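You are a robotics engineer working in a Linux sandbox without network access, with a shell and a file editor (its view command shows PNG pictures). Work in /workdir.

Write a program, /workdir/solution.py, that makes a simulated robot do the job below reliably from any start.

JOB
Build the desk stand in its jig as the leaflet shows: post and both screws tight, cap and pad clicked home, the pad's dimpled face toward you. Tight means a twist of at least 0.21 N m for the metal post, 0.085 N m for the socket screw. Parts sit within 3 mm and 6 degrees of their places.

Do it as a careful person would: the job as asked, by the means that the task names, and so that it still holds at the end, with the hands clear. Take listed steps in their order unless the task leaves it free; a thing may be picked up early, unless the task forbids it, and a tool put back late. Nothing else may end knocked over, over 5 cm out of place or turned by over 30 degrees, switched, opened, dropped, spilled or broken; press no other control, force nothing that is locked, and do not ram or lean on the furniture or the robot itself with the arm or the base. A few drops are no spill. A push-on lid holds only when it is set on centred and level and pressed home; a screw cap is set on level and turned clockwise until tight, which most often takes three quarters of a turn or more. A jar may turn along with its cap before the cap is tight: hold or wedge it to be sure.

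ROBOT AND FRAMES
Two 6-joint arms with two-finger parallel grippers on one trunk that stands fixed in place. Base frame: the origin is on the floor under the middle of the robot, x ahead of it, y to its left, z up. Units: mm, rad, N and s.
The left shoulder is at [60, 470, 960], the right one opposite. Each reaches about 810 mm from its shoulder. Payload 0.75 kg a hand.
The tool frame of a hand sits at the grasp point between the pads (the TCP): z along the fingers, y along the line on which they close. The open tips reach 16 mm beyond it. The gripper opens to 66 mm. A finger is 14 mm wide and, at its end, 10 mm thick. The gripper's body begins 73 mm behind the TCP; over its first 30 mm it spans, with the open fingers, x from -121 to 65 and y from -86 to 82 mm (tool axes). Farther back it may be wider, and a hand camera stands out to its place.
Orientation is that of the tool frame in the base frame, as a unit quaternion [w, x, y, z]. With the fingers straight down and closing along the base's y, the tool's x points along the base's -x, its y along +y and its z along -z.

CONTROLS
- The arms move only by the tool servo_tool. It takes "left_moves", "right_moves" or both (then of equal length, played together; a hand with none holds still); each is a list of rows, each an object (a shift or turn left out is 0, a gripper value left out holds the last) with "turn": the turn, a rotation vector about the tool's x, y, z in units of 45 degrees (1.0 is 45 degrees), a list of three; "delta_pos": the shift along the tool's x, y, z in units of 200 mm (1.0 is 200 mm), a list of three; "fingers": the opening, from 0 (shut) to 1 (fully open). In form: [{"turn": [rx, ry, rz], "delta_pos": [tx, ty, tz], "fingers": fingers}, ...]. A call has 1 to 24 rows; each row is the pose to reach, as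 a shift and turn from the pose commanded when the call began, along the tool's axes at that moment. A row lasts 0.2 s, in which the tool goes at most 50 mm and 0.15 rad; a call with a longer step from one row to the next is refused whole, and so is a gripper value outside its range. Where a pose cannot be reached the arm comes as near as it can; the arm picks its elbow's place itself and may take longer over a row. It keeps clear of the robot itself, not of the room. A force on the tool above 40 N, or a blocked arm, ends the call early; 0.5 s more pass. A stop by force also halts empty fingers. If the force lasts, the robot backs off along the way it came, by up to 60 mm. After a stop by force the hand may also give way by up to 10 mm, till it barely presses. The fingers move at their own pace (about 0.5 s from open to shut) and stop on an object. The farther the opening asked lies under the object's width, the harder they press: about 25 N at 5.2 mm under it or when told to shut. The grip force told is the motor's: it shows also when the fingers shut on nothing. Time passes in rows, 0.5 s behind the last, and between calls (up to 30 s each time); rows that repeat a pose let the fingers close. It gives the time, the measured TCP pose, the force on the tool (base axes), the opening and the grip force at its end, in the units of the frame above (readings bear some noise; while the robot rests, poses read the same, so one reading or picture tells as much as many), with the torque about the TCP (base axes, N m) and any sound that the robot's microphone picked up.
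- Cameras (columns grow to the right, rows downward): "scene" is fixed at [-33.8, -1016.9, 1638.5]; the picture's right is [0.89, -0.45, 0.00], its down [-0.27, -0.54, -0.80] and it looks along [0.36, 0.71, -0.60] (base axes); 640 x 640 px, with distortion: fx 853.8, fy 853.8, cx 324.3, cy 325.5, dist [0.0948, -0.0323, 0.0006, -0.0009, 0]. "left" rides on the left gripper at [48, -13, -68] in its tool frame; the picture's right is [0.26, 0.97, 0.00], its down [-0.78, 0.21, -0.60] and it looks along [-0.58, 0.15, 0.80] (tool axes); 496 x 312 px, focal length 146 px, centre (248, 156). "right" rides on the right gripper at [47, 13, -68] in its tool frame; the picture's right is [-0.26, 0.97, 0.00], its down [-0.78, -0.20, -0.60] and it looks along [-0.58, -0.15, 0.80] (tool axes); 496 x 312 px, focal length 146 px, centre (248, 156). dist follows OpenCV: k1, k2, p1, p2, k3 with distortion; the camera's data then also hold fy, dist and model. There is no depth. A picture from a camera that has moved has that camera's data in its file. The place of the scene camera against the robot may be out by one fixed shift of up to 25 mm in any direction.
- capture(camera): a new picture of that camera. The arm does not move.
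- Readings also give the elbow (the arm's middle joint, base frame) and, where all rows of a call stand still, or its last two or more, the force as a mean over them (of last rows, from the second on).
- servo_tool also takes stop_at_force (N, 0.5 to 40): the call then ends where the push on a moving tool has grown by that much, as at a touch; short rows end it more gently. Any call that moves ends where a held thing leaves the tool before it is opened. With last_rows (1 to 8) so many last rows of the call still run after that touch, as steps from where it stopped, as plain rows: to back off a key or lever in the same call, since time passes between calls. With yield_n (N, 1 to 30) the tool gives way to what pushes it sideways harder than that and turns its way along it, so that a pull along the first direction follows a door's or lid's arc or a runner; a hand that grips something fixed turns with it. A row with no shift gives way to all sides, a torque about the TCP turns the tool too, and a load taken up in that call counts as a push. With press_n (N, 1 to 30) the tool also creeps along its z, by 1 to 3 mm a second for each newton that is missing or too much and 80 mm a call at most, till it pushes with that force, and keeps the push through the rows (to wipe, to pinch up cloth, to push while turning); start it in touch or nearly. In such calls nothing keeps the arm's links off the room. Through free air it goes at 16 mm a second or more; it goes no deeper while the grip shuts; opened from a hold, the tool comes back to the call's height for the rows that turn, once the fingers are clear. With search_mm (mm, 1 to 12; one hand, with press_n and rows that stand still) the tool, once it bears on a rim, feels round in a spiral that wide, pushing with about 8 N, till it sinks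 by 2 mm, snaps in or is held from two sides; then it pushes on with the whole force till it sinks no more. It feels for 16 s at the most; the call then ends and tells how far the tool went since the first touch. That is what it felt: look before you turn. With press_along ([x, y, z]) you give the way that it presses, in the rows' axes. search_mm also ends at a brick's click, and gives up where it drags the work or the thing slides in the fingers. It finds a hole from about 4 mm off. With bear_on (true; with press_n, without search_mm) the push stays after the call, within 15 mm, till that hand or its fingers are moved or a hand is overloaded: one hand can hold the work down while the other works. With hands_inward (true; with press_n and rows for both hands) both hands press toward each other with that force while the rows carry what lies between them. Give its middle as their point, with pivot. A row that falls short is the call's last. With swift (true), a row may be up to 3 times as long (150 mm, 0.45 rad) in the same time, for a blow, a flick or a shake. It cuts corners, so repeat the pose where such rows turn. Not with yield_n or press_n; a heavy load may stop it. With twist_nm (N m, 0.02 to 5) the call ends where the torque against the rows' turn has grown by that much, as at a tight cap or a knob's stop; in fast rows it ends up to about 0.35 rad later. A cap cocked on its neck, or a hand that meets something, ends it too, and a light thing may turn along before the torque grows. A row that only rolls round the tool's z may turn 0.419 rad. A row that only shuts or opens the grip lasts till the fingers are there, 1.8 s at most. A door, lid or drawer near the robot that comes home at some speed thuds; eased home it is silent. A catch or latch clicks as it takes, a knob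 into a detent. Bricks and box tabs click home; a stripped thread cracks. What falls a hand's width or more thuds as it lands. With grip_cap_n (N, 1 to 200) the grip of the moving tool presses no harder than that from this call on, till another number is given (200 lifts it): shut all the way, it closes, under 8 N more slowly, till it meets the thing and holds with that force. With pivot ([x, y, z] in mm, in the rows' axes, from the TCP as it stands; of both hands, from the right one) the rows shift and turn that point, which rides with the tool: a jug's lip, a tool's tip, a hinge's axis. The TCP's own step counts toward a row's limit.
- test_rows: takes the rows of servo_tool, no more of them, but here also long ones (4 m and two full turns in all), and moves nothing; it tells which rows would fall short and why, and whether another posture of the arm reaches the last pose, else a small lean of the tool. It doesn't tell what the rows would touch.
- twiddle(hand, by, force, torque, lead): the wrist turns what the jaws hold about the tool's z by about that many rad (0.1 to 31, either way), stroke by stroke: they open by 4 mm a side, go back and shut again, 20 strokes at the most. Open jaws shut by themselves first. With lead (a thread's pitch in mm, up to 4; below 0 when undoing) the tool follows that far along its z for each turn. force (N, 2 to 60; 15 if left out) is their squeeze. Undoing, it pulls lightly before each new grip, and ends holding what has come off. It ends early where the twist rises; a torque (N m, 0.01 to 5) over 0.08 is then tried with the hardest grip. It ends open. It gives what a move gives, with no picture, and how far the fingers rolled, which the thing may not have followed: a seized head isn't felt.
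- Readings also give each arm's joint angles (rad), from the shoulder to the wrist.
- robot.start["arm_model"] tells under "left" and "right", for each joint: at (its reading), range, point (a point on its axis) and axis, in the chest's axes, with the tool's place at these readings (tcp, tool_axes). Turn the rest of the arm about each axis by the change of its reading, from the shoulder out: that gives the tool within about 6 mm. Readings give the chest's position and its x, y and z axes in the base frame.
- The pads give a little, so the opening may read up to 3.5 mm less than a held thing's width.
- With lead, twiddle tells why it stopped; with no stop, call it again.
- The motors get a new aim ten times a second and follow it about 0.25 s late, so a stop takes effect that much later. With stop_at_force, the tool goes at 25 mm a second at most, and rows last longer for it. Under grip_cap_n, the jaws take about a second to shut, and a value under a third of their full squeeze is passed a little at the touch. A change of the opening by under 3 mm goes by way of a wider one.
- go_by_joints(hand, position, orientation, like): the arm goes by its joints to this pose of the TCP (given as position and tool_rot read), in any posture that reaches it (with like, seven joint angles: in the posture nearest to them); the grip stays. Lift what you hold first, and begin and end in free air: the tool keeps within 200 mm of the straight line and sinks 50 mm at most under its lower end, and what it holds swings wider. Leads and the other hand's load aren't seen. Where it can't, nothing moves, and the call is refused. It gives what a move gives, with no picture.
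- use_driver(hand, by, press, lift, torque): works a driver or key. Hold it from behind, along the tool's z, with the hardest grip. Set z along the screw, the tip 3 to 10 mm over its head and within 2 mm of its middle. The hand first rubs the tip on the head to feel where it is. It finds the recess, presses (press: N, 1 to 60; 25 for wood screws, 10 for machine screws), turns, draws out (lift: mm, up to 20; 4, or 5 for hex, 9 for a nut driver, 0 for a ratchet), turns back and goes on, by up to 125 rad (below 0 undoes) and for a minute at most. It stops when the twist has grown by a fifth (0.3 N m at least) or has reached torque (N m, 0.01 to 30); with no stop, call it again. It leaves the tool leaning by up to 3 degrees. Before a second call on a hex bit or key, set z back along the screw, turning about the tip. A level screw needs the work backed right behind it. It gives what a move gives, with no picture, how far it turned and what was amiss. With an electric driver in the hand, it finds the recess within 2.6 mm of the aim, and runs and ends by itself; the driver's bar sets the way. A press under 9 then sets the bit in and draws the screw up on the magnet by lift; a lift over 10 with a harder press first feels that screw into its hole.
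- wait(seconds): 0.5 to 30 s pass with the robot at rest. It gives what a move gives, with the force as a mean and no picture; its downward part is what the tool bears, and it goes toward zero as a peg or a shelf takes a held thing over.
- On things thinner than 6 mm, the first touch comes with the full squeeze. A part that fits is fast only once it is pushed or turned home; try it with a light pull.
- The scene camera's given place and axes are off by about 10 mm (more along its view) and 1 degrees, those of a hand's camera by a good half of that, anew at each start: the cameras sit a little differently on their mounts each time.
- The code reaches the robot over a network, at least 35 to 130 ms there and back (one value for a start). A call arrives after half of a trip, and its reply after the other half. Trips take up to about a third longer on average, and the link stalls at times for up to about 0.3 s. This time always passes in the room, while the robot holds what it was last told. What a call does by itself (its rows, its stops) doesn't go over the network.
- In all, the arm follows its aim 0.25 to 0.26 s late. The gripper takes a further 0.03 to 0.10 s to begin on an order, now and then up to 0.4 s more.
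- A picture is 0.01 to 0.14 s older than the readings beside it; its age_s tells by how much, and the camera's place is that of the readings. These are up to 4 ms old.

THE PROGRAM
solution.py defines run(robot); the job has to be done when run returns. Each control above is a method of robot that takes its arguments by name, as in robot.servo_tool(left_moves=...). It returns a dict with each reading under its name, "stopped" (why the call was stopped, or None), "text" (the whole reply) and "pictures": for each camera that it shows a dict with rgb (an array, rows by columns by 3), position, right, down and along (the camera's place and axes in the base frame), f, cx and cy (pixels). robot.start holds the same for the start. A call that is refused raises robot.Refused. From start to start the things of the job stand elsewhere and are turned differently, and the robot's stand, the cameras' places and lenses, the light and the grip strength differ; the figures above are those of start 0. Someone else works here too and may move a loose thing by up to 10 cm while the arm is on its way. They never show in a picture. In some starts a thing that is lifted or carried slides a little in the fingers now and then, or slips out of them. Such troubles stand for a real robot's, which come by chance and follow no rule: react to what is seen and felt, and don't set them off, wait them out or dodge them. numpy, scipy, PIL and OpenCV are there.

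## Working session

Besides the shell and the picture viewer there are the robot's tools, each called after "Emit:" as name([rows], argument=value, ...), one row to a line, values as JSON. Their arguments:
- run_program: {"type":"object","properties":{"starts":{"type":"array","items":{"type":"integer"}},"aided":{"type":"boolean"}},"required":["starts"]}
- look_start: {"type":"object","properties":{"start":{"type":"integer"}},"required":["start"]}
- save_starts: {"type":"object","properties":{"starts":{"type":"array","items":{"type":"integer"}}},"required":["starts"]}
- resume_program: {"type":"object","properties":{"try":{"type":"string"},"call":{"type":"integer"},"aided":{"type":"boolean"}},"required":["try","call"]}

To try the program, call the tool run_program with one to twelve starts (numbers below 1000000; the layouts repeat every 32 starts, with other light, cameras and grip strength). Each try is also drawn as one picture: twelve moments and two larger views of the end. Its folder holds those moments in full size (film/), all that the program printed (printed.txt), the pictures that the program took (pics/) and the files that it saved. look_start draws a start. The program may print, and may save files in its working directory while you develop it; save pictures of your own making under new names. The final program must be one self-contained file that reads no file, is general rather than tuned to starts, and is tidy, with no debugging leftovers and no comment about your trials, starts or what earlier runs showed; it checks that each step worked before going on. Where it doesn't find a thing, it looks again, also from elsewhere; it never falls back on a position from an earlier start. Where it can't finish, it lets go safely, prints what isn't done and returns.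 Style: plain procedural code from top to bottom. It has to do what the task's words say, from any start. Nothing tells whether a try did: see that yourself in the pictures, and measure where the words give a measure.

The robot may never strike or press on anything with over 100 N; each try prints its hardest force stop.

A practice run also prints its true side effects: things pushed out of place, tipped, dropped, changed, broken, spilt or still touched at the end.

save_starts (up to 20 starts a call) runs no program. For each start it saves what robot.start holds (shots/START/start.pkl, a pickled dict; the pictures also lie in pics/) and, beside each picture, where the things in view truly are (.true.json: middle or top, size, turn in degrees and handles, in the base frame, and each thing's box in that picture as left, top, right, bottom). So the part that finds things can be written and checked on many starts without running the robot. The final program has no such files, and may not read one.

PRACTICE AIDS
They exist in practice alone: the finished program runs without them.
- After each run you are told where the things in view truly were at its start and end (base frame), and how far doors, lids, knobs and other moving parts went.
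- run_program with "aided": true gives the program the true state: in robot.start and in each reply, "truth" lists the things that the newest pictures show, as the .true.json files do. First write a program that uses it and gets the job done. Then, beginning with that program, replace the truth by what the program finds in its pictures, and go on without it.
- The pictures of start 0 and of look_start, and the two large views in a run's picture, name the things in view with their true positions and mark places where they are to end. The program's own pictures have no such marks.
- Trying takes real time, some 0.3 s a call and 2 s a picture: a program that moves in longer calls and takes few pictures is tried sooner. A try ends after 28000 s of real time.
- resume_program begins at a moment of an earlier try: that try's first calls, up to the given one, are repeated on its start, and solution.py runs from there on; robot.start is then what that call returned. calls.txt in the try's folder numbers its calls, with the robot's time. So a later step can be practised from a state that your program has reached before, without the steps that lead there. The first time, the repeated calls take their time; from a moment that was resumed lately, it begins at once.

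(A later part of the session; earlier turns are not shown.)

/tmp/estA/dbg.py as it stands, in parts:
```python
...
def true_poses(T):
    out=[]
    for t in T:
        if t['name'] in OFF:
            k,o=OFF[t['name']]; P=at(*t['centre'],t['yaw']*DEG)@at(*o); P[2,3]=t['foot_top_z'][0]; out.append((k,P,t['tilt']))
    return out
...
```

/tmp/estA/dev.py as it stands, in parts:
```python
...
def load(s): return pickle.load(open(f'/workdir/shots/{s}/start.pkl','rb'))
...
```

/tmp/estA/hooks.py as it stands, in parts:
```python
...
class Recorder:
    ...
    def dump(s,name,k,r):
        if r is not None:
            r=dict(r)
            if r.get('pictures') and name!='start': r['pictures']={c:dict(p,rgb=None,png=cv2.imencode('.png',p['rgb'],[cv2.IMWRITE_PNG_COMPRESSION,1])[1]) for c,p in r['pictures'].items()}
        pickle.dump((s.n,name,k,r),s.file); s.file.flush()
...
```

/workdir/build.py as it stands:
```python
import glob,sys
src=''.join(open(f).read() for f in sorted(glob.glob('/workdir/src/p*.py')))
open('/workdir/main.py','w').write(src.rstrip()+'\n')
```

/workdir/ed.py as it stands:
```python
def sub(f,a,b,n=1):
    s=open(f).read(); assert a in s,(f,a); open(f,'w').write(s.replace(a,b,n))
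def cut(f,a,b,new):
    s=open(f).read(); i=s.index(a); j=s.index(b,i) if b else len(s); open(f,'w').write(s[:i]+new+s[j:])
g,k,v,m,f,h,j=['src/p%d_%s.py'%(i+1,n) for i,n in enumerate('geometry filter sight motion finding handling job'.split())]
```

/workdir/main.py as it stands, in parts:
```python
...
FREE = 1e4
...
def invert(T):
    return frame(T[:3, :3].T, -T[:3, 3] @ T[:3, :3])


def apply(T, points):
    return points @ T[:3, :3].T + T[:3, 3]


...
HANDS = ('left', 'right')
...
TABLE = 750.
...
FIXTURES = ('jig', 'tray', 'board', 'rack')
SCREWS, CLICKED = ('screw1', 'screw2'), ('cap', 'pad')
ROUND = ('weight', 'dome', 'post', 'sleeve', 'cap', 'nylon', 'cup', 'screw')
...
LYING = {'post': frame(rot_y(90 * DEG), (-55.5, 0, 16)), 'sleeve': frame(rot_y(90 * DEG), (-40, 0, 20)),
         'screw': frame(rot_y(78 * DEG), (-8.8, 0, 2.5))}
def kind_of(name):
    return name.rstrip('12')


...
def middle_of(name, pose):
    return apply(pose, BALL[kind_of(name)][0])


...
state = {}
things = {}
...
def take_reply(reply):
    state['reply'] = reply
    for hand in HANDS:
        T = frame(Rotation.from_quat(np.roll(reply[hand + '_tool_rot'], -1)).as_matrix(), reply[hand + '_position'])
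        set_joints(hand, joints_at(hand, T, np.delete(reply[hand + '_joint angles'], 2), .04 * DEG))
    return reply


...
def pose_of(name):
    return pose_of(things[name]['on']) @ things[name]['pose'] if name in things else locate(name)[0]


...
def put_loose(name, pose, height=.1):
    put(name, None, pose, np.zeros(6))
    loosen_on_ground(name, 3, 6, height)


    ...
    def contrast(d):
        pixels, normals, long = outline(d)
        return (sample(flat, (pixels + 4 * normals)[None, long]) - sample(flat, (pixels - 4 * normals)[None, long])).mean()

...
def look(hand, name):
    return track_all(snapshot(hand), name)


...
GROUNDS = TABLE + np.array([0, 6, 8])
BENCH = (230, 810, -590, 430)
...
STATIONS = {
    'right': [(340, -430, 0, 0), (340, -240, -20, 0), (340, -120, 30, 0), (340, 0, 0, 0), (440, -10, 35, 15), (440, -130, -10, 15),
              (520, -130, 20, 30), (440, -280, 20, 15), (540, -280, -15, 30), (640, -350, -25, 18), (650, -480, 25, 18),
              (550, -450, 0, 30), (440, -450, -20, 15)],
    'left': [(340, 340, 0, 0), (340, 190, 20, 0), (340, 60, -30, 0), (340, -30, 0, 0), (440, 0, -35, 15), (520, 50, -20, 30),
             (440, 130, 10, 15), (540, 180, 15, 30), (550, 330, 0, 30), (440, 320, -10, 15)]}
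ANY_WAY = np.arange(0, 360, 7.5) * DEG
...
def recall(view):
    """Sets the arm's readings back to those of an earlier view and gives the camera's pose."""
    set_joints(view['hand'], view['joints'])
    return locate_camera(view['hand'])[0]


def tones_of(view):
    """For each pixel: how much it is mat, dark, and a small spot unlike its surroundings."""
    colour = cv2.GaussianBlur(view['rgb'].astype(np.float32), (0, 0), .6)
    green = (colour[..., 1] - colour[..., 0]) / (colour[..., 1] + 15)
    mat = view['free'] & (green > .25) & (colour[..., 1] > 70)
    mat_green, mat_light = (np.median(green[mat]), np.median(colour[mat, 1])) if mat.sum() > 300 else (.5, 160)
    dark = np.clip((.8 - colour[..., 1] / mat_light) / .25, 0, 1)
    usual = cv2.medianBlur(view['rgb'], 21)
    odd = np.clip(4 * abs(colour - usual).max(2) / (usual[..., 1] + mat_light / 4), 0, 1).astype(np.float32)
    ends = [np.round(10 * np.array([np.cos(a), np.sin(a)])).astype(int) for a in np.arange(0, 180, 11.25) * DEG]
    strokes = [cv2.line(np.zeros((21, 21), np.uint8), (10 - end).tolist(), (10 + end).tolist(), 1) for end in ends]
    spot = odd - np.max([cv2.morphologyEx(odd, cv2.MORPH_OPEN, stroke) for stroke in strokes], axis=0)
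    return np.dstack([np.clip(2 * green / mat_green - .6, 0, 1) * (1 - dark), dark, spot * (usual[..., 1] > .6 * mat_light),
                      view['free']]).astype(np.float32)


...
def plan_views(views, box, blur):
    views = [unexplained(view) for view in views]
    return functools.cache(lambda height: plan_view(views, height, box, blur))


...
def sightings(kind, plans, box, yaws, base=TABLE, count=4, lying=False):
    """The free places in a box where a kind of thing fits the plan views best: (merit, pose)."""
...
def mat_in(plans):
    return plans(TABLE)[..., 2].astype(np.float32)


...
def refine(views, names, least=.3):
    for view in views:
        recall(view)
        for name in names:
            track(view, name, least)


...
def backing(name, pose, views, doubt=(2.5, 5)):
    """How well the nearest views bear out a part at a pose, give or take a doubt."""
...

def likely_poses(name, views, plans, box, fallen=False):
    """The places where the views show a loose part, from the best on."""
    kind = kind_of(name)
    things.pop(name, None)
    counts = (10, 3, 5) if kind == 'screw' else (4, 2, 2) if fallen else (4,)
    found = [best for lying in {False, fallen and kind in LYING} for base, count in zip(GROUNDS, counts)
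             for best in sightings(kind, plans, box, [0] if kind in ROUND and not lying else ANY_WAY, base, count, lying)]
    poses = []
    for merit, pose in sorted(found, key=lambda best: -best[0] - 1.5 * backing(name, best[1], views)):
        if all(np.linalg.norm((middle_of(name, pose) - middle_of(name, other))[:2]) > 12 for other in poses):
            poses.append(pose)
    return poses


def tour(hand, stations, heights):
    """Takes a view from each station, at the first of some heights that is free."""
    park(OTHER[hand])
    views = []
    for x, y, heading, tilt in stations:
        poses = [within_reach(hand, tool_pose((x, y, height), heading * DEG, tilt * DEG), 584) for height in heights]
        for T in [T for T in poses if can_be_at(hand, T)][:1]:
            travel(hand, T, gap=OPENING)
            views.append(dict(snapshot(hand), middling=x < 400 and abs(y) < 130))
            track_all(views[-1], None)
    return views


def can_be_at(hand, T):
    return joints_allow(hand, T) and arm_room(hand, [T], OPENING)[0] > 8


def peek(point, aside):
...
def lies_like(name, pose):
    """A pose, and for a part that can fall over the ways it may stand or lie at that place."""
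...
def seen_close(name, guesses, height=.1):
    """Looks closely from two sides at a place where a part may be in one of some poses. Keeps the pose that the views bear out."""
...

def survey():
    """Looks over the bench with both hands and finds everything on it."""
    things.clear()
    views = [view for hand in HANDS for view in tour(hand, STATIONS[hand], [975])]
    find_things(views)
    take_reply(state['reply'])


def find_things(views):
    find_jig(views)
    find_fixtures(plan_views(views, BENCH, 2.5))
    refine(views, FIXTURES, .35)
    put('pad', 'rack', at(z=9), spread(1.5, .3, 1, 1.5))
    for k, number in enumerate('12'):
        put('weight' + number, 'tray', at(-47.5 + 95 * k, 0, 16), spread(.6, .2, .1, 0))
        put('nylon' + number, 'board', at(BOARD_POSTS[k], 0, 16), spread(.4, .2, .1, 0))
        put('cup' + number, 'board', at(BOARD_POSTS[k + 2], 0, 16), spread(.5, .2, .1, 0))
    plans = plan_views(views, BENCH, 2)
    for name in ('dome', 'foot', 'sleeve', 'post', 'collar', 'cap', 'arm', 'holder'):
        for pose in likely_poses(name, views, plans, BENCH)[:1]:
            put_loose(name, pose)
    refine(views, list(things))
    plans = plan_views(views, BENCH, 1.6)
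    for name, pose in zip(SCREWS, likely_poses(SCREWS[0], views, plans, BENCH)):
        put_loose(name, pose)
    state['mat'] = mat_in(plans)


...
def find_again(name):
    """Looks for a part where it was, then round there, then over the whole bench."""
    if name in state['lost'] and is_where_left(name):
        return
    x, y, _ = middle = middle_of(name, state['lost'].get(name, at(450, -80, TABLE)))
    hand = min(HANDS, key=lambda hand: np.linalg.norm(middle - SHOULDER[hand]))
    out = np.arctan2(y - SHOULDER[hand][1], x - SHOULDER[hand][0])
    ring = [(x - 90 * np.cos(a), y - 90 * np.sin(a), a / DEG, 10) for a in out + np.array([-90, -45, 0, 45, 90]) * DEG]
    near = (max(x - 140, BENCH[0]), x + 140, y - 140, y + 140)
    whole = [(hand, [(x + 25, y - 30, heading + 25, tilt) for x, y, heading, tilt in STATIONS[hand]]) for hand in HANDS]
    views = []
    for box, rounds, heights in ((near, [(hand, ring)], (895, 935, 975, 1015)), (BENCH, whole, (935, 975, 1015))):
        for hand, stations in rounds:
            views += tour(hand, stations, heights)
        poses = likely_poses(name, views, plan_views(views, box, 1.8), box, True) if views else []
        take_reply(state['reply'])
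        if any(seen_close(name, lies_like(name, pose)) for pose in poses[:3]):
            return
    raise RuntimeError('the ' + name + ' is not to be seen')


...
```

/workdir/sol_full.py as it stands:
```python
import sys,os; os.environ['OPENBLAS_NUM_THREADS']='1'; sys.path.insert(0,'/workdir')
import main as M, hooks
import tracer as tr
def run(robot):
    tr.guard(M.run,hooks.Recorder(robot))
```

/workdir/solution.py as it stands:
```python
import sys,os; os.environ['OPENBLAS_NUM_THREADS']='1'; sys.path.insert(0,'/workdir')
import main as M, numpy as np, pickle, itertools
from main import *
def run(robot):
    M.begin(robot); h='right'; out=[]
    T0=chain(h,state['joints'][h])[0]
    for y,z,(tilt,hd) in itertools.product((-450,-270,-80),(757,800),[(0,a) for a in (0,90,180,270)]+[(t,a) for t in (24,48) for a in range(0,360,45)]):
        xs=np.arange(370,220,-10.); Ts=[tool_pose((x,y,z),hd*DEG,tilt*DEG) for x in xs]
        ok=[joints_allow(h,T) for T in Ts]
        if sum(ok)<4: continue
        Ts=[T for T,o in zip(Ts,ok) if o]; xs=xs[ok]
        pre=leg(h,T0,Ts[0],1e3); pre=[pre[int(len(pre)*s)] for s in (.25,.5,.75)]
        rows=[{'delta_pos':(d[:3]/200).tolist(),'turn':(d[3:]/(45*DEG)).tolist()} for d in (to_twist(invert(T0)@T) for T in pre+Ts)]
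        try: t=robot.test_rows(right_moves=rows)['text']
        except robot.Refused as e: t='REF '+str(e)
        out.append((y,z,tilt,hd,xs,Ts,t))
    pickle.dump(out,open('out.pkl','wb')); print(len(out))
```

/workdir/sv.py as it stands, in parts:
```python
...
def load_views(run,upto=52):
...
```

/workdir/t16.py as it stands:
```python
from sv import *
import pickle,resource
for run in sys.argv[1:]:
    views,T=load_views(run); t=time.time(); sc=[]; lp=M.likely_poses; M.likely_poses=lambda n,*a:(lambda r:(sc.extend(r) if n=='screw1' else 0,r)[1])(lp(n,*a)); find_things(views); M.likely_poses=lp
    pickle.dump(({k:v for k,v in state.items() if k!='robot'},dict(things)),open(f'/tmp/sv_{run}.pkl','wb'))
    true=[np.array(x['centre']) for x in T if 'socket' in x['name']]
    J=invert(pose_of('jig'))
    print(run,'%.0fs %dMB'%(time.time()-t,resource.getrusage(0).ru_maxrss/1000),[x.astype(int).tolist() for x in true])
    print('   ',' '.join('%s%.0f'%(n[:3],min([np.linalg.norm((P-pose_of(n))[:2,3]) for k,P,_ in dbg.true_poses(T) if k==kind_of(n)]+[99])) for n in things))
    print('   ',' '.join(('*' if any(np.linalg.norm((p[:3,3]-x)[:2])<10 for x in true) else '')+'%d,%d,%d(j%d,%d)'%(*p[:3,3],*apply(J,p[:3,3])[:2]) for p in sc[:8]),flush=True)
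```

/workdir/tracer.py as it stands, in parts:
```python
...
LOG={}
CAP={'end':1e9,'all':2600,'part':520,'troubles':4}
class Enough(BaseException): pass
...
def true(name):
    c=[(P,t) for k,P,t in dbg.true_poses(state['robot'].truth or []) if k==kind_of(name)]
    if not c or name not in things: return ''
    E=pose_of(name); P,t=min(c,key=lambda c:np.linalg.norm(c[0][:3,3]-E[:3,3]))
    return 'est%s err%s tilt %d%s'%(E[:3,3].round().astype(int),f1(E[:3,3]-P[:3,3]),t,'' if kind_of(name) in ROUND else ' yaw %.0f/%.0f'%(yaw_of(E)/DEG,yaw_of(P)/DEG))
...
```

```bash
cd /workdir && time (for s in 12 13 14 15 16 17 18 19 20 21; do echo 040_start$s; done | xargs -n5 -P2 python t16.py 2>&1 | cut -c1-200)
```

```text
040_start12 32s 294MB [[405, -109, 767], [471, 32, 759]]
    jig99 tra99 boa99 rac99 pad1 wei3 nyl3 cup4 wei3 nyl3 cup3 dom4 foo3 sle2 pos3 col1 cap1 arm1 hol1 scr1 scr2
    *404,-108,758(j63,40) *470,34,750(j-77,107) 304,12,758(j-56,-58) 398,138,756(j-182,36) 498,-246,756(j202,133) 496,-6,756(j-37,133) 470,362,750(j-405,109) 290,376,750(j-420,-70)
040_start17 34s 288MB [[299, 59, 759], [304, -259, 767]]
    jig99 tra99 boa99 rac99 pad5 wei8 nyl7 cup7 wei7 nyl7 cup7 dom8 foo6 sle9 pos5 col3 cap2 arm5 hol4 scr6 scr99
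    *296,64,750(j-154,-65) 544,78,756(j-166,182) *302,-256,758(j165,-61) 352,-250,758(j159,-11) 464,356,750(j-445,105) 466,316,750(j-405,106) 476,404,750(j-493,117) 530,-468,756(j378,164)
040_start13 29s 313MB [[354, -427, 759]]
    jig99 tra99 boa99 rac99 pad7 wei6 nyl4 cup3 wei6 nyl4 cup3 dom5 foo4 sle8 pos7 col5 cap6 arm4 hol8 scr4 scr99
    *352,-430,750(j332,-60) 446,-114,758(j15,30) 556,62,756(j-161,138) 530,306,750(j-405,109) 526,344,750(j-443,105) 458,-290,758(j191,43) 540,346,750(j-445,119) 604,332,750(j-432,183)
040_start18 32s 313MB [[398, -116, 767], [489, 73, 759]]
    jig99 tra99 boa99 rac99 pad11 wei19 nyl17 cup16 wei17 nyl16 cup15 dom19 foo16 sle20 pos19 col10 cap8 arm9 hol12 scr16 scr13
    476,82,750(j-118,75) 386,-112,758(j73,-17) 346,-232,758(j193,-59) 342,22,758(j-60,-59) 578,394,750(j-428,182) 502,406,750(j-442,106) 506,370,750(j-406,110) 516,408,750(j-443,120)
040_start14 30s 316MB [[618, 27, 759], [424, -101, 767]]
    jig99 tra99 boa99 rac99 pad11 wei10 nyl10 cup10 wei9 nyl10 cup10 dom8 foo7 sle11 pos9 col7 cap8 arm7 hol8 scr7 scr11
    *424,-94,758(j55,8) 618,38,750(j-73,204) 354,18,758(j-57,-59) 520,368,750(j-404,112) 516,408,750(j-444,108) 570,148,756(j-184,158) 590,398,750(j-433,182) 498,-162,756(j124,81)
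040_start19 30s 315MB [[332, -90, 767], [570, -145, 765]]
    jig99 tra99 boa99 rac99 pad5 wei6 nyl6 cup7 wei5 nyl6 cup7 dom99 foo99 sle6 pos3 col5 cap4 arm4 hol3 scr8 scr99
    *334,-82,758(j-8,-32) 378,146,750(j-236,11) 490,96,756(j-186,123) 308,-30,758(j-61,-58) 424,-32,758(j-58,57) 542,-460,756(j369,174) 698,344,750(j-434,332) 548,342,750(j-432,182)
040_start15 30s 317MB [[363, -234, 759]]
    jig99 tra99 boa99 rac99 pad4 wei1 nyl0 cup1 wei1 nyl1 cup1 dom1 foo2 sle2 pos1 col5 cap4 arm4 hol4 scr4 scr99
    *360,-236,750(j241,-51) 472,122,750(j-117,58) 354,-8,758(j13,-58) 608,-272,756(j275,196) 578,-124,756(j127,165) 352,64,758(j-58,-61) 596,168,756(j-164,181) 524,400,750(j-395,108)
040_start20 29s 339MB [[567, -227, 759]]
    jig99 tra99 boa99 rac99 pad6 wei6 nyl6 cup6 wei6 nyl6 cup6 dom7 foo6 sle5 pos7 col7 cap7 arm7 hol7 scr99 scr7
    438,100,750(j-144,79) *560,-228,750(j183,201) 298,-28,758(j-16,-60) 300,14,758(j-58,-58) 468,360,750(j-404,109) 518,-440,756(j395,160) 518,-400,756(j355,160) 546,390,750(j-434,187)
040_start16 28s 326MB [[583, 225, 759], [561, -191, 759]]
    jig99 tra99 boa99 rac99 pad4 wei4 nyl5 cup5 wei4 nyl5 cup5 dom4 foo4 sle6 pos3 col2 cap2 arm2 hol1 scr4 scr3
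    *586,228,750(j-220,218) *564,-190,750(j197,197) 424,64,758(j-56,56) 310,-184,758(j191,-56) 480,412,750(j-404,111) 510,-50,756(j57,142) 458,-266,756(j273,91) 308,-14,758(j21,-59)
040_start21 29s 340MB [[361, 62, 767]]
    jig99 tra99 boa99 rac99 pad4 wei7 nyl6 cup6 wei6 nyl6 cup6 dom7 foo5 sle6 pos6 col4 cap4 arm4 hol3 scr96 scr5
    332,154,750(j-95,-28) *358,66,758(j-7,-2) 302,116,758(j-57,-58) 454,-254,756(j312,92) 434,-548,750(j606,70) 416,116,758(j-57,55) 416,-138,758(j196,54) 446,-582,750(j640,82)
real	2m40.917s
user	5m14.305s
sys	0m1.106s
```

```bash
cd /workdir && cat sv.py t20.py && python t20.py 040_start19 "[(570,-145),(378,146),(490,96)]" v/a.png; python - <<'P'
import pickle,numpy as np
from main import *
import sv
s,t=pickle.load(open('/tmp/sv_040_start19.pkl','rb')); state.update(s); things.update(t)
print(apply(invert(pose_of('board')),np.array([574,-140,756.])), pose_of('dome')[:3,3],pose_of('foot')[:3,3])
import json,glob
for f in glob.glob('shots/19/pics/*true.json'):
    for x in json.load(open(f)):
        if any(k in x['name'] for k in('dome','foot','socket')): print(f[-22:],x['name'],x.get('centre'))
P
```

```text
"""dev only: loads the survey views of a logged run"""
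import os; os.environ['OPENBLAS_NUM_THREADS']='1'
import main as M, hooks, dbg, time, sys, cv2; cv2.setNumThreads(1)
from main import *
def load_views(run,upto=52):
    R=hooks.Replay('runs/'+run); begin(R); screws={}
    for hand in HANDS: seat_camera(view_from(hand,R.start['pictures'][hand]))
    views=[]; T=[]
    for n,name,kw,r in R.log:
        if n>upto: break
        if name in('capture','start'):
            for t in r.get('truth') or []:
                if not any(t['name']==u['name'] and np.linalg.norm(np.subtract(t['centre'],u['centre']))<3 for u in T): T.append(t)
        if name=='capture':
            h=kw['camera']; v=view_from(h,hooks.with_rgb('',n,r)['pictures'][h]); set_joints(h,v['joints']); p=pose_of(h)[:3,3]; views.append(dict(v,middling=p[0]<400 and abs(p[1])<130,n=n))
        elif name!='start' and 'refused' not in r and name!='go_by_joints': take_reply(r)
    return views,T
import pickle
def at_picture(run,n,names=FIXTURES):
    s,t=pickle.load(open(f'/tmp/sv_{run}.pkl','rb')); state.clear(); things.clear(); state.update(s); things.update(t)
    for m,name,kw,r in hooks.read_log('runs/'+run):
        if m>n: break
        if name=='capture' and m==n:
            h=kw['camera']; v=view_from(h,hooks.with_rgb('',n,r)['pictures'][h]); set_joints(h,v['joints'])
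            for _ in range(2):
                for x in names: track(v,x)
            return v
        if name in('servo_tool','wait') and 'refused' not in r: take_reply(r)
def unproject(v,px,name,z):
    C=invert(pose_of(name))@locate_camera(v['hand'])[0]; d=C[:3,:3]@np.r_[(np.array(px)-v['centre'])/v['f'],1]
    return C[:3,3]+d*(z-C[2,3])/d[2]
def flat(v,name,z,box,S=5):
    xs,ys=np.arange(box[0],box[1],1/S),np.arange(box[3],box[2],-1/S); G=np.dstack([*np.meshgrid(xs,ys),np.full((len(ys),len(xs)),z)])
    im=sample(v['rgb'],project(v,apply(invert(locate_camera(v['hand'])[0])@pose_of(name),G)),cv2.INTER_CUBIC)
    for x in range(-300,300,10):
        if box[0]<=x<box[1]: cv2.line(im,(int((x-box[0])*S),0),(int((x-box[0])*S),len(ys)),(255,0,0) if x%50==0 else (0,0,255),1)
        if box[2]<=x<box[3]: cv2.line(im,(0,int((box[3]-x)*S)),(len(xs),int((box[3]-x)*S)),(255,0,0) if x%50==0 else (0,0,255),1)
    return im
from sv import *
run=sys.argv[1]; pts=eval(sys.argv[2])
views,T=load_views(run); s,t=pickle.load(open(f'/tmp/sv_{run}.pkl','rb')); state.update(s); things.update(t)
for n in SCREWS: things.pop(n)
plans=plan_views(views,BENCH,1.6); ims=[]
for x,y in pts:
    box=(x-40,x+40,y-40,y+40); pl=plan_views(views,box,1.6)
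    print((x,y),'ground',ground(np.array([x,y,0.])),{n:apply(invert(pose_of(n)),np.array([x,y,750.])).round()[:2].tolist() for n in FIXTURES},'room',has_room('screw1',at(x,y,750)))
    for b in GROUNDS: print(b,[(round(float(m),2),p[:2,3].tolist(),round(backing('screw1',p,views),2)) for m,p in sightings('screw',pl,box,[0],b,3)])
    row=[]
    for v in sorted(views,key=lambda v:np.linalg.norm(recall(v)[:3,3]-[x,y,750]))[:12]:
        px=project(v,apply(invert(recall(v)),np.array([x,y,760.]))).astype(int)
        if 25<px[0]<470 and 25<px[1]<287 and v['free'][px[1],px[0]]:
            row.append(np.vstack([cv2.resize(im[px[1]-25:px[1]+25,px[0]-25:px[0]+25],None,fx=4,fy=4,interpolation=cv2.INTER_CUBIC) for im in (v['rgb'],unexplained(v)['tones'][...,[2,0,3]])]))
    row=(row+[0*row[0]]*6)[:6]; ims.append(np.hstack(row))
cv2.imwrite(sys.argv[3],np.vstack(ims)[...,::-1])
(570, -145) ground 756.0 {'jig': [55.0, 203.0], 'tray': [328.0, 59.0], 'board': [76.0, 22.0], 'rack': [-296.0, 16.0]} room True
750.0 [(0.02, [580.0, -151.0], np.float64(0.03)), (0.01, [584.0, -107.0], np.float64(-0.06)), (0.01, [586.0, -185.0], np.float64(0.07))]
756.0 [(0.25, [550.0, -167.0], np.float64(0.39)), (0.21, [576.0, -141.0], np.float64(0.23)), (0.19, [564.0, -183.0], np.float64(0.06))]
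758.0 []
(378, 146) ground 750.0 {'jig': [-237.0, 12.0], 'tray': [7.0, -77.0], 'board': [-230.0, -146.0], 'rack': [-588.0, -175.0]} room True
750.0 [(0.53, [378.0, 146.0], np.float64(0.27)), (0.07, [370.0, 158.0], np.float64(0.02)), (0.06, [370.0, 130.0], np.float64(0.02))]
756.0 [(0.22, [414.0, 182.0], np.float64(-0.01)), (0.04, [416.0, 168.0], np.float64(0.01))]
758.0 []
(490, 96) ground 756.0 {'jig': [-187.0, 124.0], 'tray': [77.0, 24.0], 'board': [-171.0, -39.0], 'rack': [-538.0, -63.0]} room True
750.0 [(0.03, [500.0, 56.0], np.float64(-0.03)), (0.03, [526.0, 60.0], np.float64(-0.1)), (0.02, [524.0, 116.0], np.float64(-0.19))]
756.0 [(0.38, [490.0, 96.0], np.float64(0.26)), (0.1, [476.0, 90.0], np.float64(-0.03)), (0.07, [492.0, 132.0], np.float64(-0.09))]
758.0 []
[71.29 25.98  5.95] [325.41 144.88 749.99] [664.23 185.66 749.99]Traceback (most recent call last):
  File "<stdin>", line 9, in <module>
  File "<stdin>", line 9, in <genexpr>
TypeError: string indices must be integers, not 'str'
```

View /workdir/v/a.png

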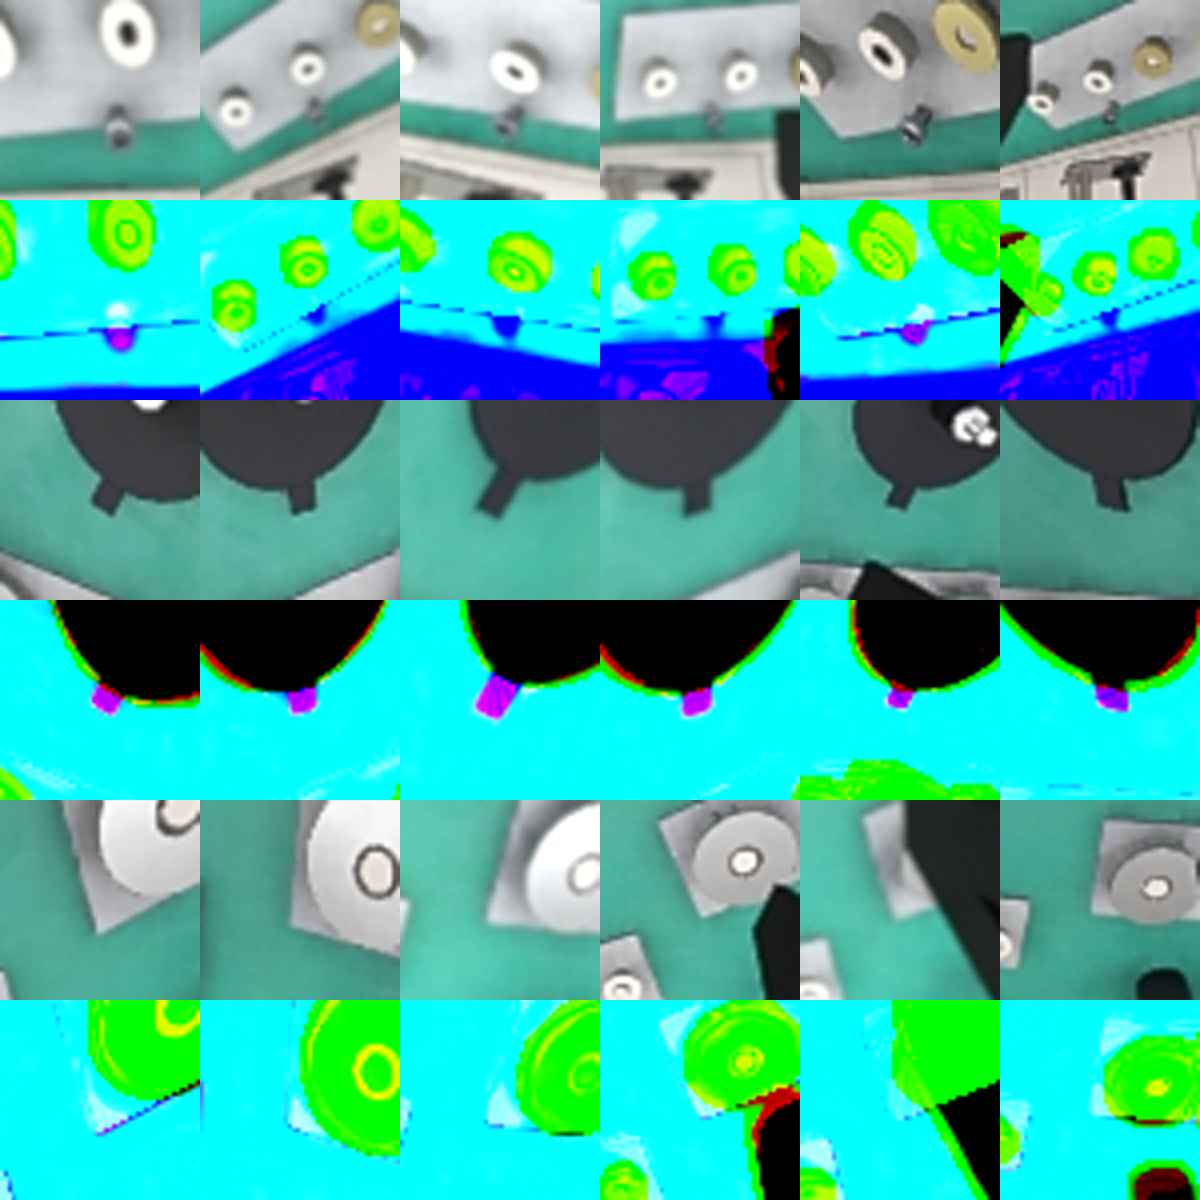

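```bash
cd /workdir && ls /tmp/sv_0*.pkl | tr '\n' ' '; cat > t24.py <<'P'
from sv import *
import pickle
for run in sys.argv[1:]:
    views,T=load_views(run); s,t=pickle.load(open(f'/tmp/sv_{run}.pkl','rb')); state.update(s); things.update(t)
    names=('dome','foot','sleeve','cap','collar','post','arm','holder'); P={n:middle_of(n,pose_of(n)) for n in names}
    for n in names+SCREWS: things.pop(n)
    line=run[:3]+run[9:]
    for grp in (('dome','foot'),('sleeve','cap','collar'),('arm','holder')):
        line+=' ||'
        for a in grp:
            x,y,_=P[a]; box=(x-70,x+70,y-70,y+70); near=sorted(views,key=lambda v:np.linalg.norm(recall(v)[:3,3]-P[a]))[:10]
            pl=plan_views(near,box,2); line+=' @'+a[:3]
            for b in grp:
                c=[(m,backing(b,p,near)) for m,p in sightings(b,pl,box,[0] if b in ROUND else ANY_WAY,TABLE,2) if np.linalg.norm((middle_of(b,p)-P[a])[:2])<35]
                m,k=max(c,key=lambda c:c[0]+1.5*c[1]) if c else (0,0); line+=' %2.0f/%2.0f'%(100*m,100*k)
    print(line,flush=True)
P
time (ls /tmp/sv_0*.pkl | sed 's/.*sv_//;s/.pkl//' | xargs -n3 -P2 python t24.py 2>&1 | cut -c1-220)
```

```text
/tmp/sv_039_start0.pkl /tmp/sv_039_start1.pkl /tmp/sv_039_start10.pkl /tmp/sv_039_start11.pkl /tmp/sv_039_start2.pkl /tmp/sv_039_start3.pkl /tmp/sv_039_start4.pkl /tmp/sv_039_start5.pkl /tmp/sv_039_start6.pkl /tmp/sv_039_start7.pkl /tmp/sv_039_start8.pkl /tmp/sv_039_start9.pkl /tmp/sv_040_start12.pkl /tmp/sv_040_start13.pkl /tmp/sv_040_start14.pkl /tmp/sv_040_start15.pkl /tmp/sv_040_start16.pkl /tmp/sv_040_start17.pkl /tmp/sv_040_start18.pkl /tmp/sv_040_start19.pkl /tmp/sv_040_start20.pkl /tmp/sv_040_start21.pkl 03911 || @dom 86/70 70/54 @foo 71/47 77/66 || @sle 65/54 42/42 19/18 @cap 15/14 74/56 31/28 @col 17/ 7 46/34 49/49 || @arm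 56/46 28/22 @hol 24/20 47/47
0390 || @dom 81/65 66/51 @foo 70/49 76/66 || @sle 50/45 43/37 22/12 @cap 31/13 85/74 30/21 @col  0/ 0 56/42 59/65 || @arm 46/66 26/47 @hol 26/24 53/57
0392 || @dom 84/63 72/50 @foo 71/53 78/73 || @sle 57/55 28/41 15/19 @cap 25/16 79/63 29/35 @col 23/24 53/39 59/62 || @arm 64/58 34/41 @hol 34/27 57/52
0391 || @dom 87/65 74/46 @foo 71/54 80/72 || @sle 64/59 46/50 21/20 @cap  0/ 0 75/66 25/30 @col  0/ 0 52/40 50/51 || @arm 64/50 33/38 @hol 22/24 54/51
0393 || @dom 91/75 71/60 @foo 74/58 82/71 || @sle 52/56 45/40 19/18 @cap 33/30 79/62 28/31 @col 21/21 55/45 63/61 || @arm 56/52 38/38 @hol 31/40 53/56
03910 || @dom 82/67 67/50 @foo 66/50 71/68 || @sle 48/55 45/37 22/20 @cap 28/18 78/57 28/13 @col  0/ 0 56/36 53/54 || @arm 49/50 28/30 @hol 20/16 47/52
0394 || @dom 79/57 70/53 @foo 65/45 73/61 || @sle 58/45 41/34 20/11 @cap  0/ 0 69/54 27/25 @col 25/24 48/35 55/46 || @arm 59/45 31/36 @hol 26/25 47/44
0397 || @dom 84/71 69/54 @foo 68/55 77/69 || @sle 47/50 32/28 20/15 @cap 13/ 9 71/60 27/26 @col 18/11 52/50 55/52 || @arm 55/42 25/35 @hol 22/16 46/45
0395 || @dom 85/73 70/56 @foo 71/53 74/71 || @sle 63/54 46/44 23/17 @cap 28/ 8 74/65 30/21 @col 20/13 52/43 47/56 || @arm 60/48 37/35 @hol 30/26 54/56
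0398 || @dom 82/62 66/46 @foo 71/57 77/69 || @sle 45/53 43/35 21/21 @cap 23/10 83/66 26/20 @col  0/ 0 53/38 59/59 || @arm 40/53 33/38 @hol 23/23 49/56
0396 || @dom 87/70 72/55 @foo 73/54 78/71 || @sle 54/64 43/40 20/19 @cap 34/41 85/63 29/19 @col  0/ 0 53/40 55/58 || @arm 52/51 31/34 @hol 28/43 51/56
0399 || @dom 85/72 68/51 @foo 71/52 76/71 || @sle 51/53 41/41 18/17 @cap  0/ 0 72/67 24/11 @col 27/17 53/44 57/57 || @arm 44/52 32/42 @hol 35/23 52/47
04012 || @dom 79/57 67/44 @foo 67/43 74/60 || @sle 47/39 41/35 20/11 @cap 29/ 6 69/57 25/20 @col 24/16 46/36 51/45 || @arm 52/49 23/42 @hol 23/15 46/39
04015 || @dom 81/58 70/48 @foo 65/44 74/62 || @sle 36/38 36/30 19/16 @cap  0/ 0 72/62 30/17 @col  0/ 0 54/44 54/61 || @arm 50/58 25/38 @hol 21/24 46/56
04013 || @dom 89/72 70/62 @foo 73/55 81/70 || @sle 49/47 26/36 15/17 @cap  0/ 0 77/63 30/16 @col 19/18 52/43 54/61 || @arm 56/57 32/35 @hol 22/24 49/55
04016 || @dom 86/61 70/46 @foo 68/56 74/70 || @sle 51/58 43/40 21/19 @cap  0/ 0 79/67 27/17 @col  0/ 0 63/40 59/59 || @arm 64/58 33/42 @hol  0/ 0 57/58
04014 || @dom 88/71 68/59 @foo 69/51 76/69 || @sle 49/65 40/36 20/21 @cap 28/15 85/62 29/19 @col 33/15 50/41 53/53 || @arm 47/51 30/32 @hol 29/21 48/55
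04017 || @dom 87/72 71/59 @foo 70/55 76/70 || @sle 57/48 49/39 25/14 @cap 31/17 77/68 31/22 @col 21/33 54/41 46/58 || @arm 47/52 24/39 @hol  0/ 0 52/48
04018 || @dom 81/69 67/55 @foo 69/55 72/68 || @sle 61/52 42/33 21/13 @cap 33/14 79/62 32/12 @col  0/ 0 59/41 55/62 || @arm 68/56 28/39 @hol 29/19 57/61
04021 || @dom 83/67 66/55 @foo 69/56 76/72 || @sle 52/64 44/42 22/24 @cap 23/ 9 80/61 29/16 @col 29/28 48/36 52/53 || @arm 67/52 31/33 @hol  0/ 0 51/53
04019 || @dom 70/51 80/67 @foo 58/50 49/37 || @sle 64/54 43/39 22/15 @cap 25/ 8 78/61 26/13 @col 29/17 48/50 47/53 || @arm 62/54 36/39 @hol  0/ 0 47/48
04020 || @dom 86/70 69/48 @foo 71/48 79/67 || @sle 50/54 42/37 19/18 @cap 23/15 77/68 27/20 @col 15/13 56/39 53/50 || @arm 51/54 29/37 @hol 25/24 54/51
real	1m46.560s
user	3m15.577s
sys	0m2.742s
```

```bash
cd /workdir && python - <<'P'
from ed import *
sub(f,'''    odd = np.clip(4 * abs(colour - usual).max(2) / (usual[..., 1] + mat_light / 4), 0, 1).astype(np.float32)
''','''    mat = np.clip(2 * green / mat_green - .6, 0, 1) * (1 - dark)
    odd = (np.clip(4 * abs(colour - usual).max(2) / (usual[..., 1] + mat_light / 4), 0, 1) * (1 - mat)).astype(np.float32)
''')
sub(f,'''    return np.dstack([np.clip(2 * green / mat_green - .6, 0, 1) * (1 - dark), dark, spot * (usual[..., 1] > .6 * mat_light),
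                      view['free']]).astype(np.float32)''','''    return np.dstack([mat, dark, spot * (usual[..., 1] > .6 * mat_light), view['free']]).astype(np.float32)''')
cut(f,'def likely_poses','def tour','''def likely_poses(name, views, plans, box, fallen=False):
    """The places where the views show a loose part, from the best on: (merit, pose)."""
    kind = kind_of(name)
    things.pop(name, None)
    counts = (12, 12, 10) if kind == 'screw' else (4, 2, 2) if fallen else (5,)
    found = [(merit + 1.5 * backing(name, pose, views), pose) for lying in {False, fallen and kind in LYING}
             for base, count in zip(GROUNDS, counts)
             for merit, pose in sightings(kind, plans, box, [0] if kind in ROUND and not lying else ANY_WAY, base, count, lying)]
    ranked = []
    for merit, pose in sorted(found, key=lambda best: -best[0]):
        if all(apart(name, pose, name, other) > 12 for _, other in ranked):
            ranked.append((merit, pose))
    return ranked


def apart(name, pose, other, other_pose):
    return np.linalg.norm((middle_of(name, pose) - middle_of(other, other_pose))[:2])


def share_out(names, views, plans):
    """Gives parts that look alike the places that fit them best in all."""
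    def worth(choice):
        pairs = itertools.combinations([(name, pose) for name, (_, pose) in zip(names, choice)], 2)
        return sum(merit for merit, _ in choice) - sum(apart(*a, *b) < 38 for a, b in pairs) * FREE

    choices = itertools.product(*[likely_poses(name, views, plans, BENCH) for name in names])
    for name, (_, pose) in zip(names, max(choices, key=worth, default=())):
        put_loose(name, pose)


''')
cut(f,'def survey():','def find_things','''def survey():
    """Looks over the bench with both hands and finds everything on it. The screws are so small that they need a close look."""
    things.clear()
    places = find_things([view for hand in HANDS for view in tour(hand, STATIONS[hand], [975])])[:8]
    take_reply(state['reply'])
    empty = []
    for name in SCREWS:
        while places and not seen_close(name, lies_like(name, places[0])):
            empty.append(places.pop(0))
        del places[:1]
    state['lost'].update(zip([name for name in SCREWS if name not in things], empty))


''')
sub(f,'''def find_things(views):
''','''def find_things(views):
    """Places the fixtures and the larger parts. Gives the likely places of the screws."""
''')
cut(f,"    for name in ('dome', 'foot', 'sleeve'",None,'''    for names in (('dome', 'foot'), ('sleeve', 'post', 'collar', 'cap'), ('arm', 'holder')):
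        share_out(names, views, plans)
    refine(views, list(things))
    plans = plan_views(views, BENCH, 1.6)
    state['mat'] = mat_in(plans)
    return [pose for _, pose in likely_poses(SCREWS[0], views, plans, BENCH)]

''')
sub(j,"for pose in poses[:3]):","for _, pose in poses[:4]):")
P
python build.py; cat > t16.py <<'P'
from sv import *
import pickle,resource
for run in sys.argv[1:]:
    views,T=load_views(run); t=time.time(); sc=[]; lp=M.likely_poses; M.likely_poses=lambda n,*a:(lambda r:(sc.extend(r) if n=='screw1' else 0,r)[1])(lp(n,*a)); find_things(views); M.likely_poses=lp
    for n,(m,p) in zip(SCREWS,sc): put_loose(n,p)
    pickle.dump(({k:v for k,v in state.items() if k!='robot'},dict(things)),open(f'/tmp/sv_{run}.pkl','wb'))
    true=[np.array(x['centre']) for x in T if 'socket' in x['name']]
    J=invert(pose_of('jig')); E={n:min([np.linalg.norm((P-pose_of(n))[:2,3]) for k,P,_ in dbg.true_poses(T) if k==kind_of(n)]+[999]) for n in things if n not in FIXTURES+SCREWS}
    print(run[:3],run[9:],'%.0fs %dMB'%(time.time()-t,resource.getrusage(0).ru_maxrss/1000),len(true),{n:int(e) for n,e in E.items() if e>20},' '.join(('*' if any(np.linalg.norm((p[:3,3]-x)[:2])<17 for x in true) else '')+'%d,%d,%d:%.2f'%(*(p[:3,3]-[0,0,750]),m) for m,p in sc[:6]),flush=True)
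P
time (ls /tmp/sv_0*.pkl | sed 's/.*sv_//;s/.pkl//' | xargs -n2 -P2 python t16.py 2>&1 | cut -c1-220)
```

```text
039 10 28s 369MB 2 {} *320,32,0:2.16 *446,-186,8:1.01 354,20,8:0.89 552,116,6:0.73 556,-78,6:0.73 544,404,0:0.67
039 0 31s 360MB 1 {} 498,26,0:1.67 *598,128,0:1.42 354,16,8:0.78 494,-362,6:0.76 544,98,6:0.75 576,-466,6:0.67
039 11 24s 474MB 1 {} 336,-202,0:1.69 *620,-152,0:1.02 354,18,8:0.83 602,110,6:0.81 356,-238,8:0.72 352,-26,8:0.72
039 1 23s 475MB 2 {} *264,40,0:1.98 *518,-230,0:1.54 302,-188,8:0.98 304,64,8:0.96 448,-426,6:0.79 432,298,6:0.78
039 2 23s 331MB 1 {} 446,-106,0:1.97 *344,26,8:1.55 426,-338,6:0.80 540,-548,0:0.77 452,-588,0:0.74 424,354,6:0.74
039 4 25s 358MB 1 {} *346,-4,8:1.54 556,142,0:1.51 302,18,8:1.16 484,106,6:0.89 414,22,8:0.84 426,254,6:0.72
039 3 24s 336MB 1 {} 456,-54,0:1.79 *564,108,0:1.60 418,-32,8:0.96 542,-414,6:0.88 468,398,0:0.84 492,-274,6:0.82
039 5 24s 365MB 2 {} *502,-250,0:1.68 *612,132,0:1.52 548,114,6:0.87 500,396,0:0.78 496,64,6:0.78 442,-526,6:0.69
039 6 25s 337MB 1 {} 424,-66,8:1.59 *538,-224,0:1.46 538,262,6:0.81 544,408,0:0.80 540,108,6:0.77 512,404,0:0.76
039 8 24s 279MB 1 {} 446,-56,0:1.80 *322,-2,8:1.41 298,66,8:0.84 494,160,6:0.72 434,162,6:0.72 300,-182,8:0.68
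039 7 25s 391MB 2 {} *574,-146,6:0.96 352,18,8:0.91 534,100,6:0.78 544,400,0:0.76 474,-342,6:0.75 *468,-2,8:0.72
039 9 25s 377MB 2 {} *466,-182,0:1.74 *466,-228,0:1.50 304,12,8:1.03 546,124,6:0.82 416,18,8:0.80 548,-318,6:0.78
040 12 25s 297MB 2 {} *404,-108,8:1.59 *470,34,0:1.54 304,12,8:0.97 398,138,6:0.87 498,-246,6:0.84 496,-6,6:0.77
040 14 26s 289MB 2 {} *424,-94,8:1.65 *620,38,0:1.28 352,20,8:0.98 468,-238,8:0.92 538,408,0:0.81 570,148,6:0.78
040 13 29s 326MB 1 {} *352,-430,0:1.97 446,-114,8:1.72 554,62,6:0.77 526,392,0:0.75 524,428,0:0.75 540,390,0:0.68
040 15 29s 314MB 1 {} *360,-236,0:2.01 472,122,0:1.52 350,-186,8:0.78 354,-8,8:0.77 352,64,8:0.73 606,-270,6:0.73
040 16 29s 297MB 2 {} *564,-190,0:1.65 *588,228,0:1.60 424,64,8:0.81 308,-184,8:0.81 464,100,6:0.71 572,-258,6:0.71
040 18 29s 287MB 2 {} *476,82,0:1.54 *386,-112,8:1.37 342,22,8:0.87 346,-234,8:0.80 464,260,6:0.74 578,396,0:0.74
040 17 29s 317MB 2 {} *296,64,0:2.09 442,-520,6:0.85 *302,-256,8:0.85 544,78,6:0.81 490,356,0:0.76 540,-92,6:0.75
040 19 33s 320MB 2 {} *334,-82,8:1.22 308,-32,8:0.90 498,356,0:0.86 *576,-140,6:0.83 490,96,6:0.80 422,-30,8:0.80
040 20 28s 295MB 1 {} 438,100,0:1.83 *560,-228,0:1.35 298,12,8:0.96 298,-28,8:0.85 490,400,0:0.81 468,-170,6:0.68
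040 21 27s 325MB 1 {} 332,154,0:2.03 *358,66,8:1.60 446,-584,0:0.82 302,116,8:0.73 482,110,6:0.68 456,-254,6:0.68
real	5m32.317s
user	10m5.540s
sys	0m4.124s
```

```bash
cd /workdir && python - <<'P'
from ed import *
sub(f,"[975])])[:8]","[975])])[:10]")
sub(j,"for _, pose in poses[:4]):","for _, pose in poses[:3 if box is near else 8]):")
sub('tracer.py',"'all':2600","'all':2900")
P
python build.py; cat /tmp/sol_smoke.py; cp /tmp/sol_smoke.py solution.py; time python smoke.py 5000 1500 2>&1 | tail -12; cat smoke.py | head -70
```

```text
import sys,os,pickle; os.environ['OPENBLAS_NUM_THREADS']='1'; sys.path.insert(0,'/workdir')
import main as M, hooks
import tracer as tr
def run(robot):
    s,t=pickle.load(open('/tmp/sv_039_start%s.pkl'%os.environ.get('ST','0'),'rb')); M.state.update(s); M.things.update(t); M.state['robot']=hooks.Recorder(robot,0)
    tr.CAP['troubles']=40
    M.state['reply']['time']=0
    if os.environ.get('LIE'):
        for n in ('post','sleeve','screw1','screw2'):
            P=M.pose_of(n); M.put_loose(n,M.at(*P[:3,3],float(os.environ['LIE']))@M.LYING[M.kind_of(n)])
    def f():
        M.persist(M.clear_jig)
        M.build(M.SEATS)
        M.persist(M.withdraw)
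    tr.guard(f)
[705] Trouble: the screw1 did not come tight
[1145] Trouble: the screw2 did not come tight
 23 s
"""dev only: runs solution.py on a kinematic dummy to catch plain errors"""
import os,sys,pickle,io,contextlib,traceback,time
os.environ['OPENBLAS_NUM_THREADS']='1'
import numpy as np, main as M
from main import *
class Stop(BaseException): pass
class Dummy:
    class Refused(Exception): pass
    def __init__(s,limit):
        s.start=pickle.load(open('/workdir/shots/0/start.pkl','rb')); s.n=0; s.limit=limit; s.gap={h:66. for h in HANDS}; s.T=None
    def init(s):
        if s.T is None: s.q={h:state['joints'][h].copy() for h in HANDS}; s.T={h:chain(h,s.q[h])[0] for h in HANDS}
    def go(s,h,T):
        s.T[h]=T; a=joints_for(h,T); lag,band=friction(s.q[h]); s.q[h]=np.clip(s.q[h],a+lag-band,a+lag+band)
    def reply(s):
        s.n+=1
        if s.n>s.limit: raise Stop
        r={'stopped':None,'text':'','time':0,'truth':[],'heard':'snap' if M.held_by('left') in CLICKED and M.clicks_due(M.held_by('left'))>0 or M.held_by('right') in CLICKED and M.clicks_due(M.held_by('right'))>0 else 'pop' if s.n==900 else 'snap' if s.n>915 and M.clicks_due()>0 and sys._getframe(7).f_code.co_name in('press_home','sink','_') else ''}
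        for h in HANDS:
            T=chain(h,s.q[h])[0]; r.update({h+'_position':list(T[:3,3]),h+'_tool_rot':list(np.roll(Rotation.from_matrix(T[:3,:3]).as_quat(),1)),h+'_force':[0,0,0],h+'_moment':[0,0,.4],h+'_finger_gap':s.gap[h],h+'_gripper_force':25,h+'_joint angles':list(np.insert(s.q[h],2,0))})
        return r
    def servo_tool(s,**k):
        s.init()
        for h in HANDS:
            T0=s.T[h]
            for w in k.get(h+'_moves',[]):
                s.go(h,T0@from_twist(np.r_[np.array(w.get('delta_pos',[0,0,0]))*200,np.array(w.get('turn',[0,0,0]))*45*DEG]))
                if 'fingers' in w: s.gap[h]=w['fingers']*66 or state.get('width',20)
        return s.reply()
    def go_by_joints(s,hand,position,orientation,like=None):
        s.init(); s.go(hand,frame(Rotation.from_quat(np.roll(orientation,-1)).as_matrix(),position)); return s.reply()
    def wait(s,seconds): s.init(); return s.reply()
    def capture(s,camera):
        s.init(); s.n+=1; p=dict(s.start['pictures'][camera]); C=chain(camera,s.q[camera])[0]@state['mount'][camera]
        p.update(rgb=np.full_like(p['rgb'],120),position=C[:3,3],right=C[:3,0],down=C[:3,1],along=C[:3,2]); return {'pictures':{camera:p},'stopped':None}
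os.environ['NOSHOT']='1'
if len(sys.argv)<4: M.track=lambda *a,**k:{'support':.6}; M.backing=lambda *a:.6; M.is_pale=lambda *a:True
import solution
os.makedirs('/tmp/smoke',exist_ok=True); os.chdir('/tmp/smoke'); out=io.StringIO(); t=time.time()
try:
    with contextlib.redirect_stdout(out): solution.run(Dummy(int(sys.argv[1]) if len(sys.argv)>1 else 400))
except Stop: pass
except Exception: traceback.print_exc(limit=-3)
print(out.getvalue()[-int(sys.argv[2]) if len(sys.argv)>2 else -300:],'%.0f s'%(time.time()-t))
real	0m23.811s
user	0m23.789s
sys	0m0.293s
```

```bash
cd /workdir && cp sol_full.py solution.py && cp main.py m042.py
```

```text
(no output)
```

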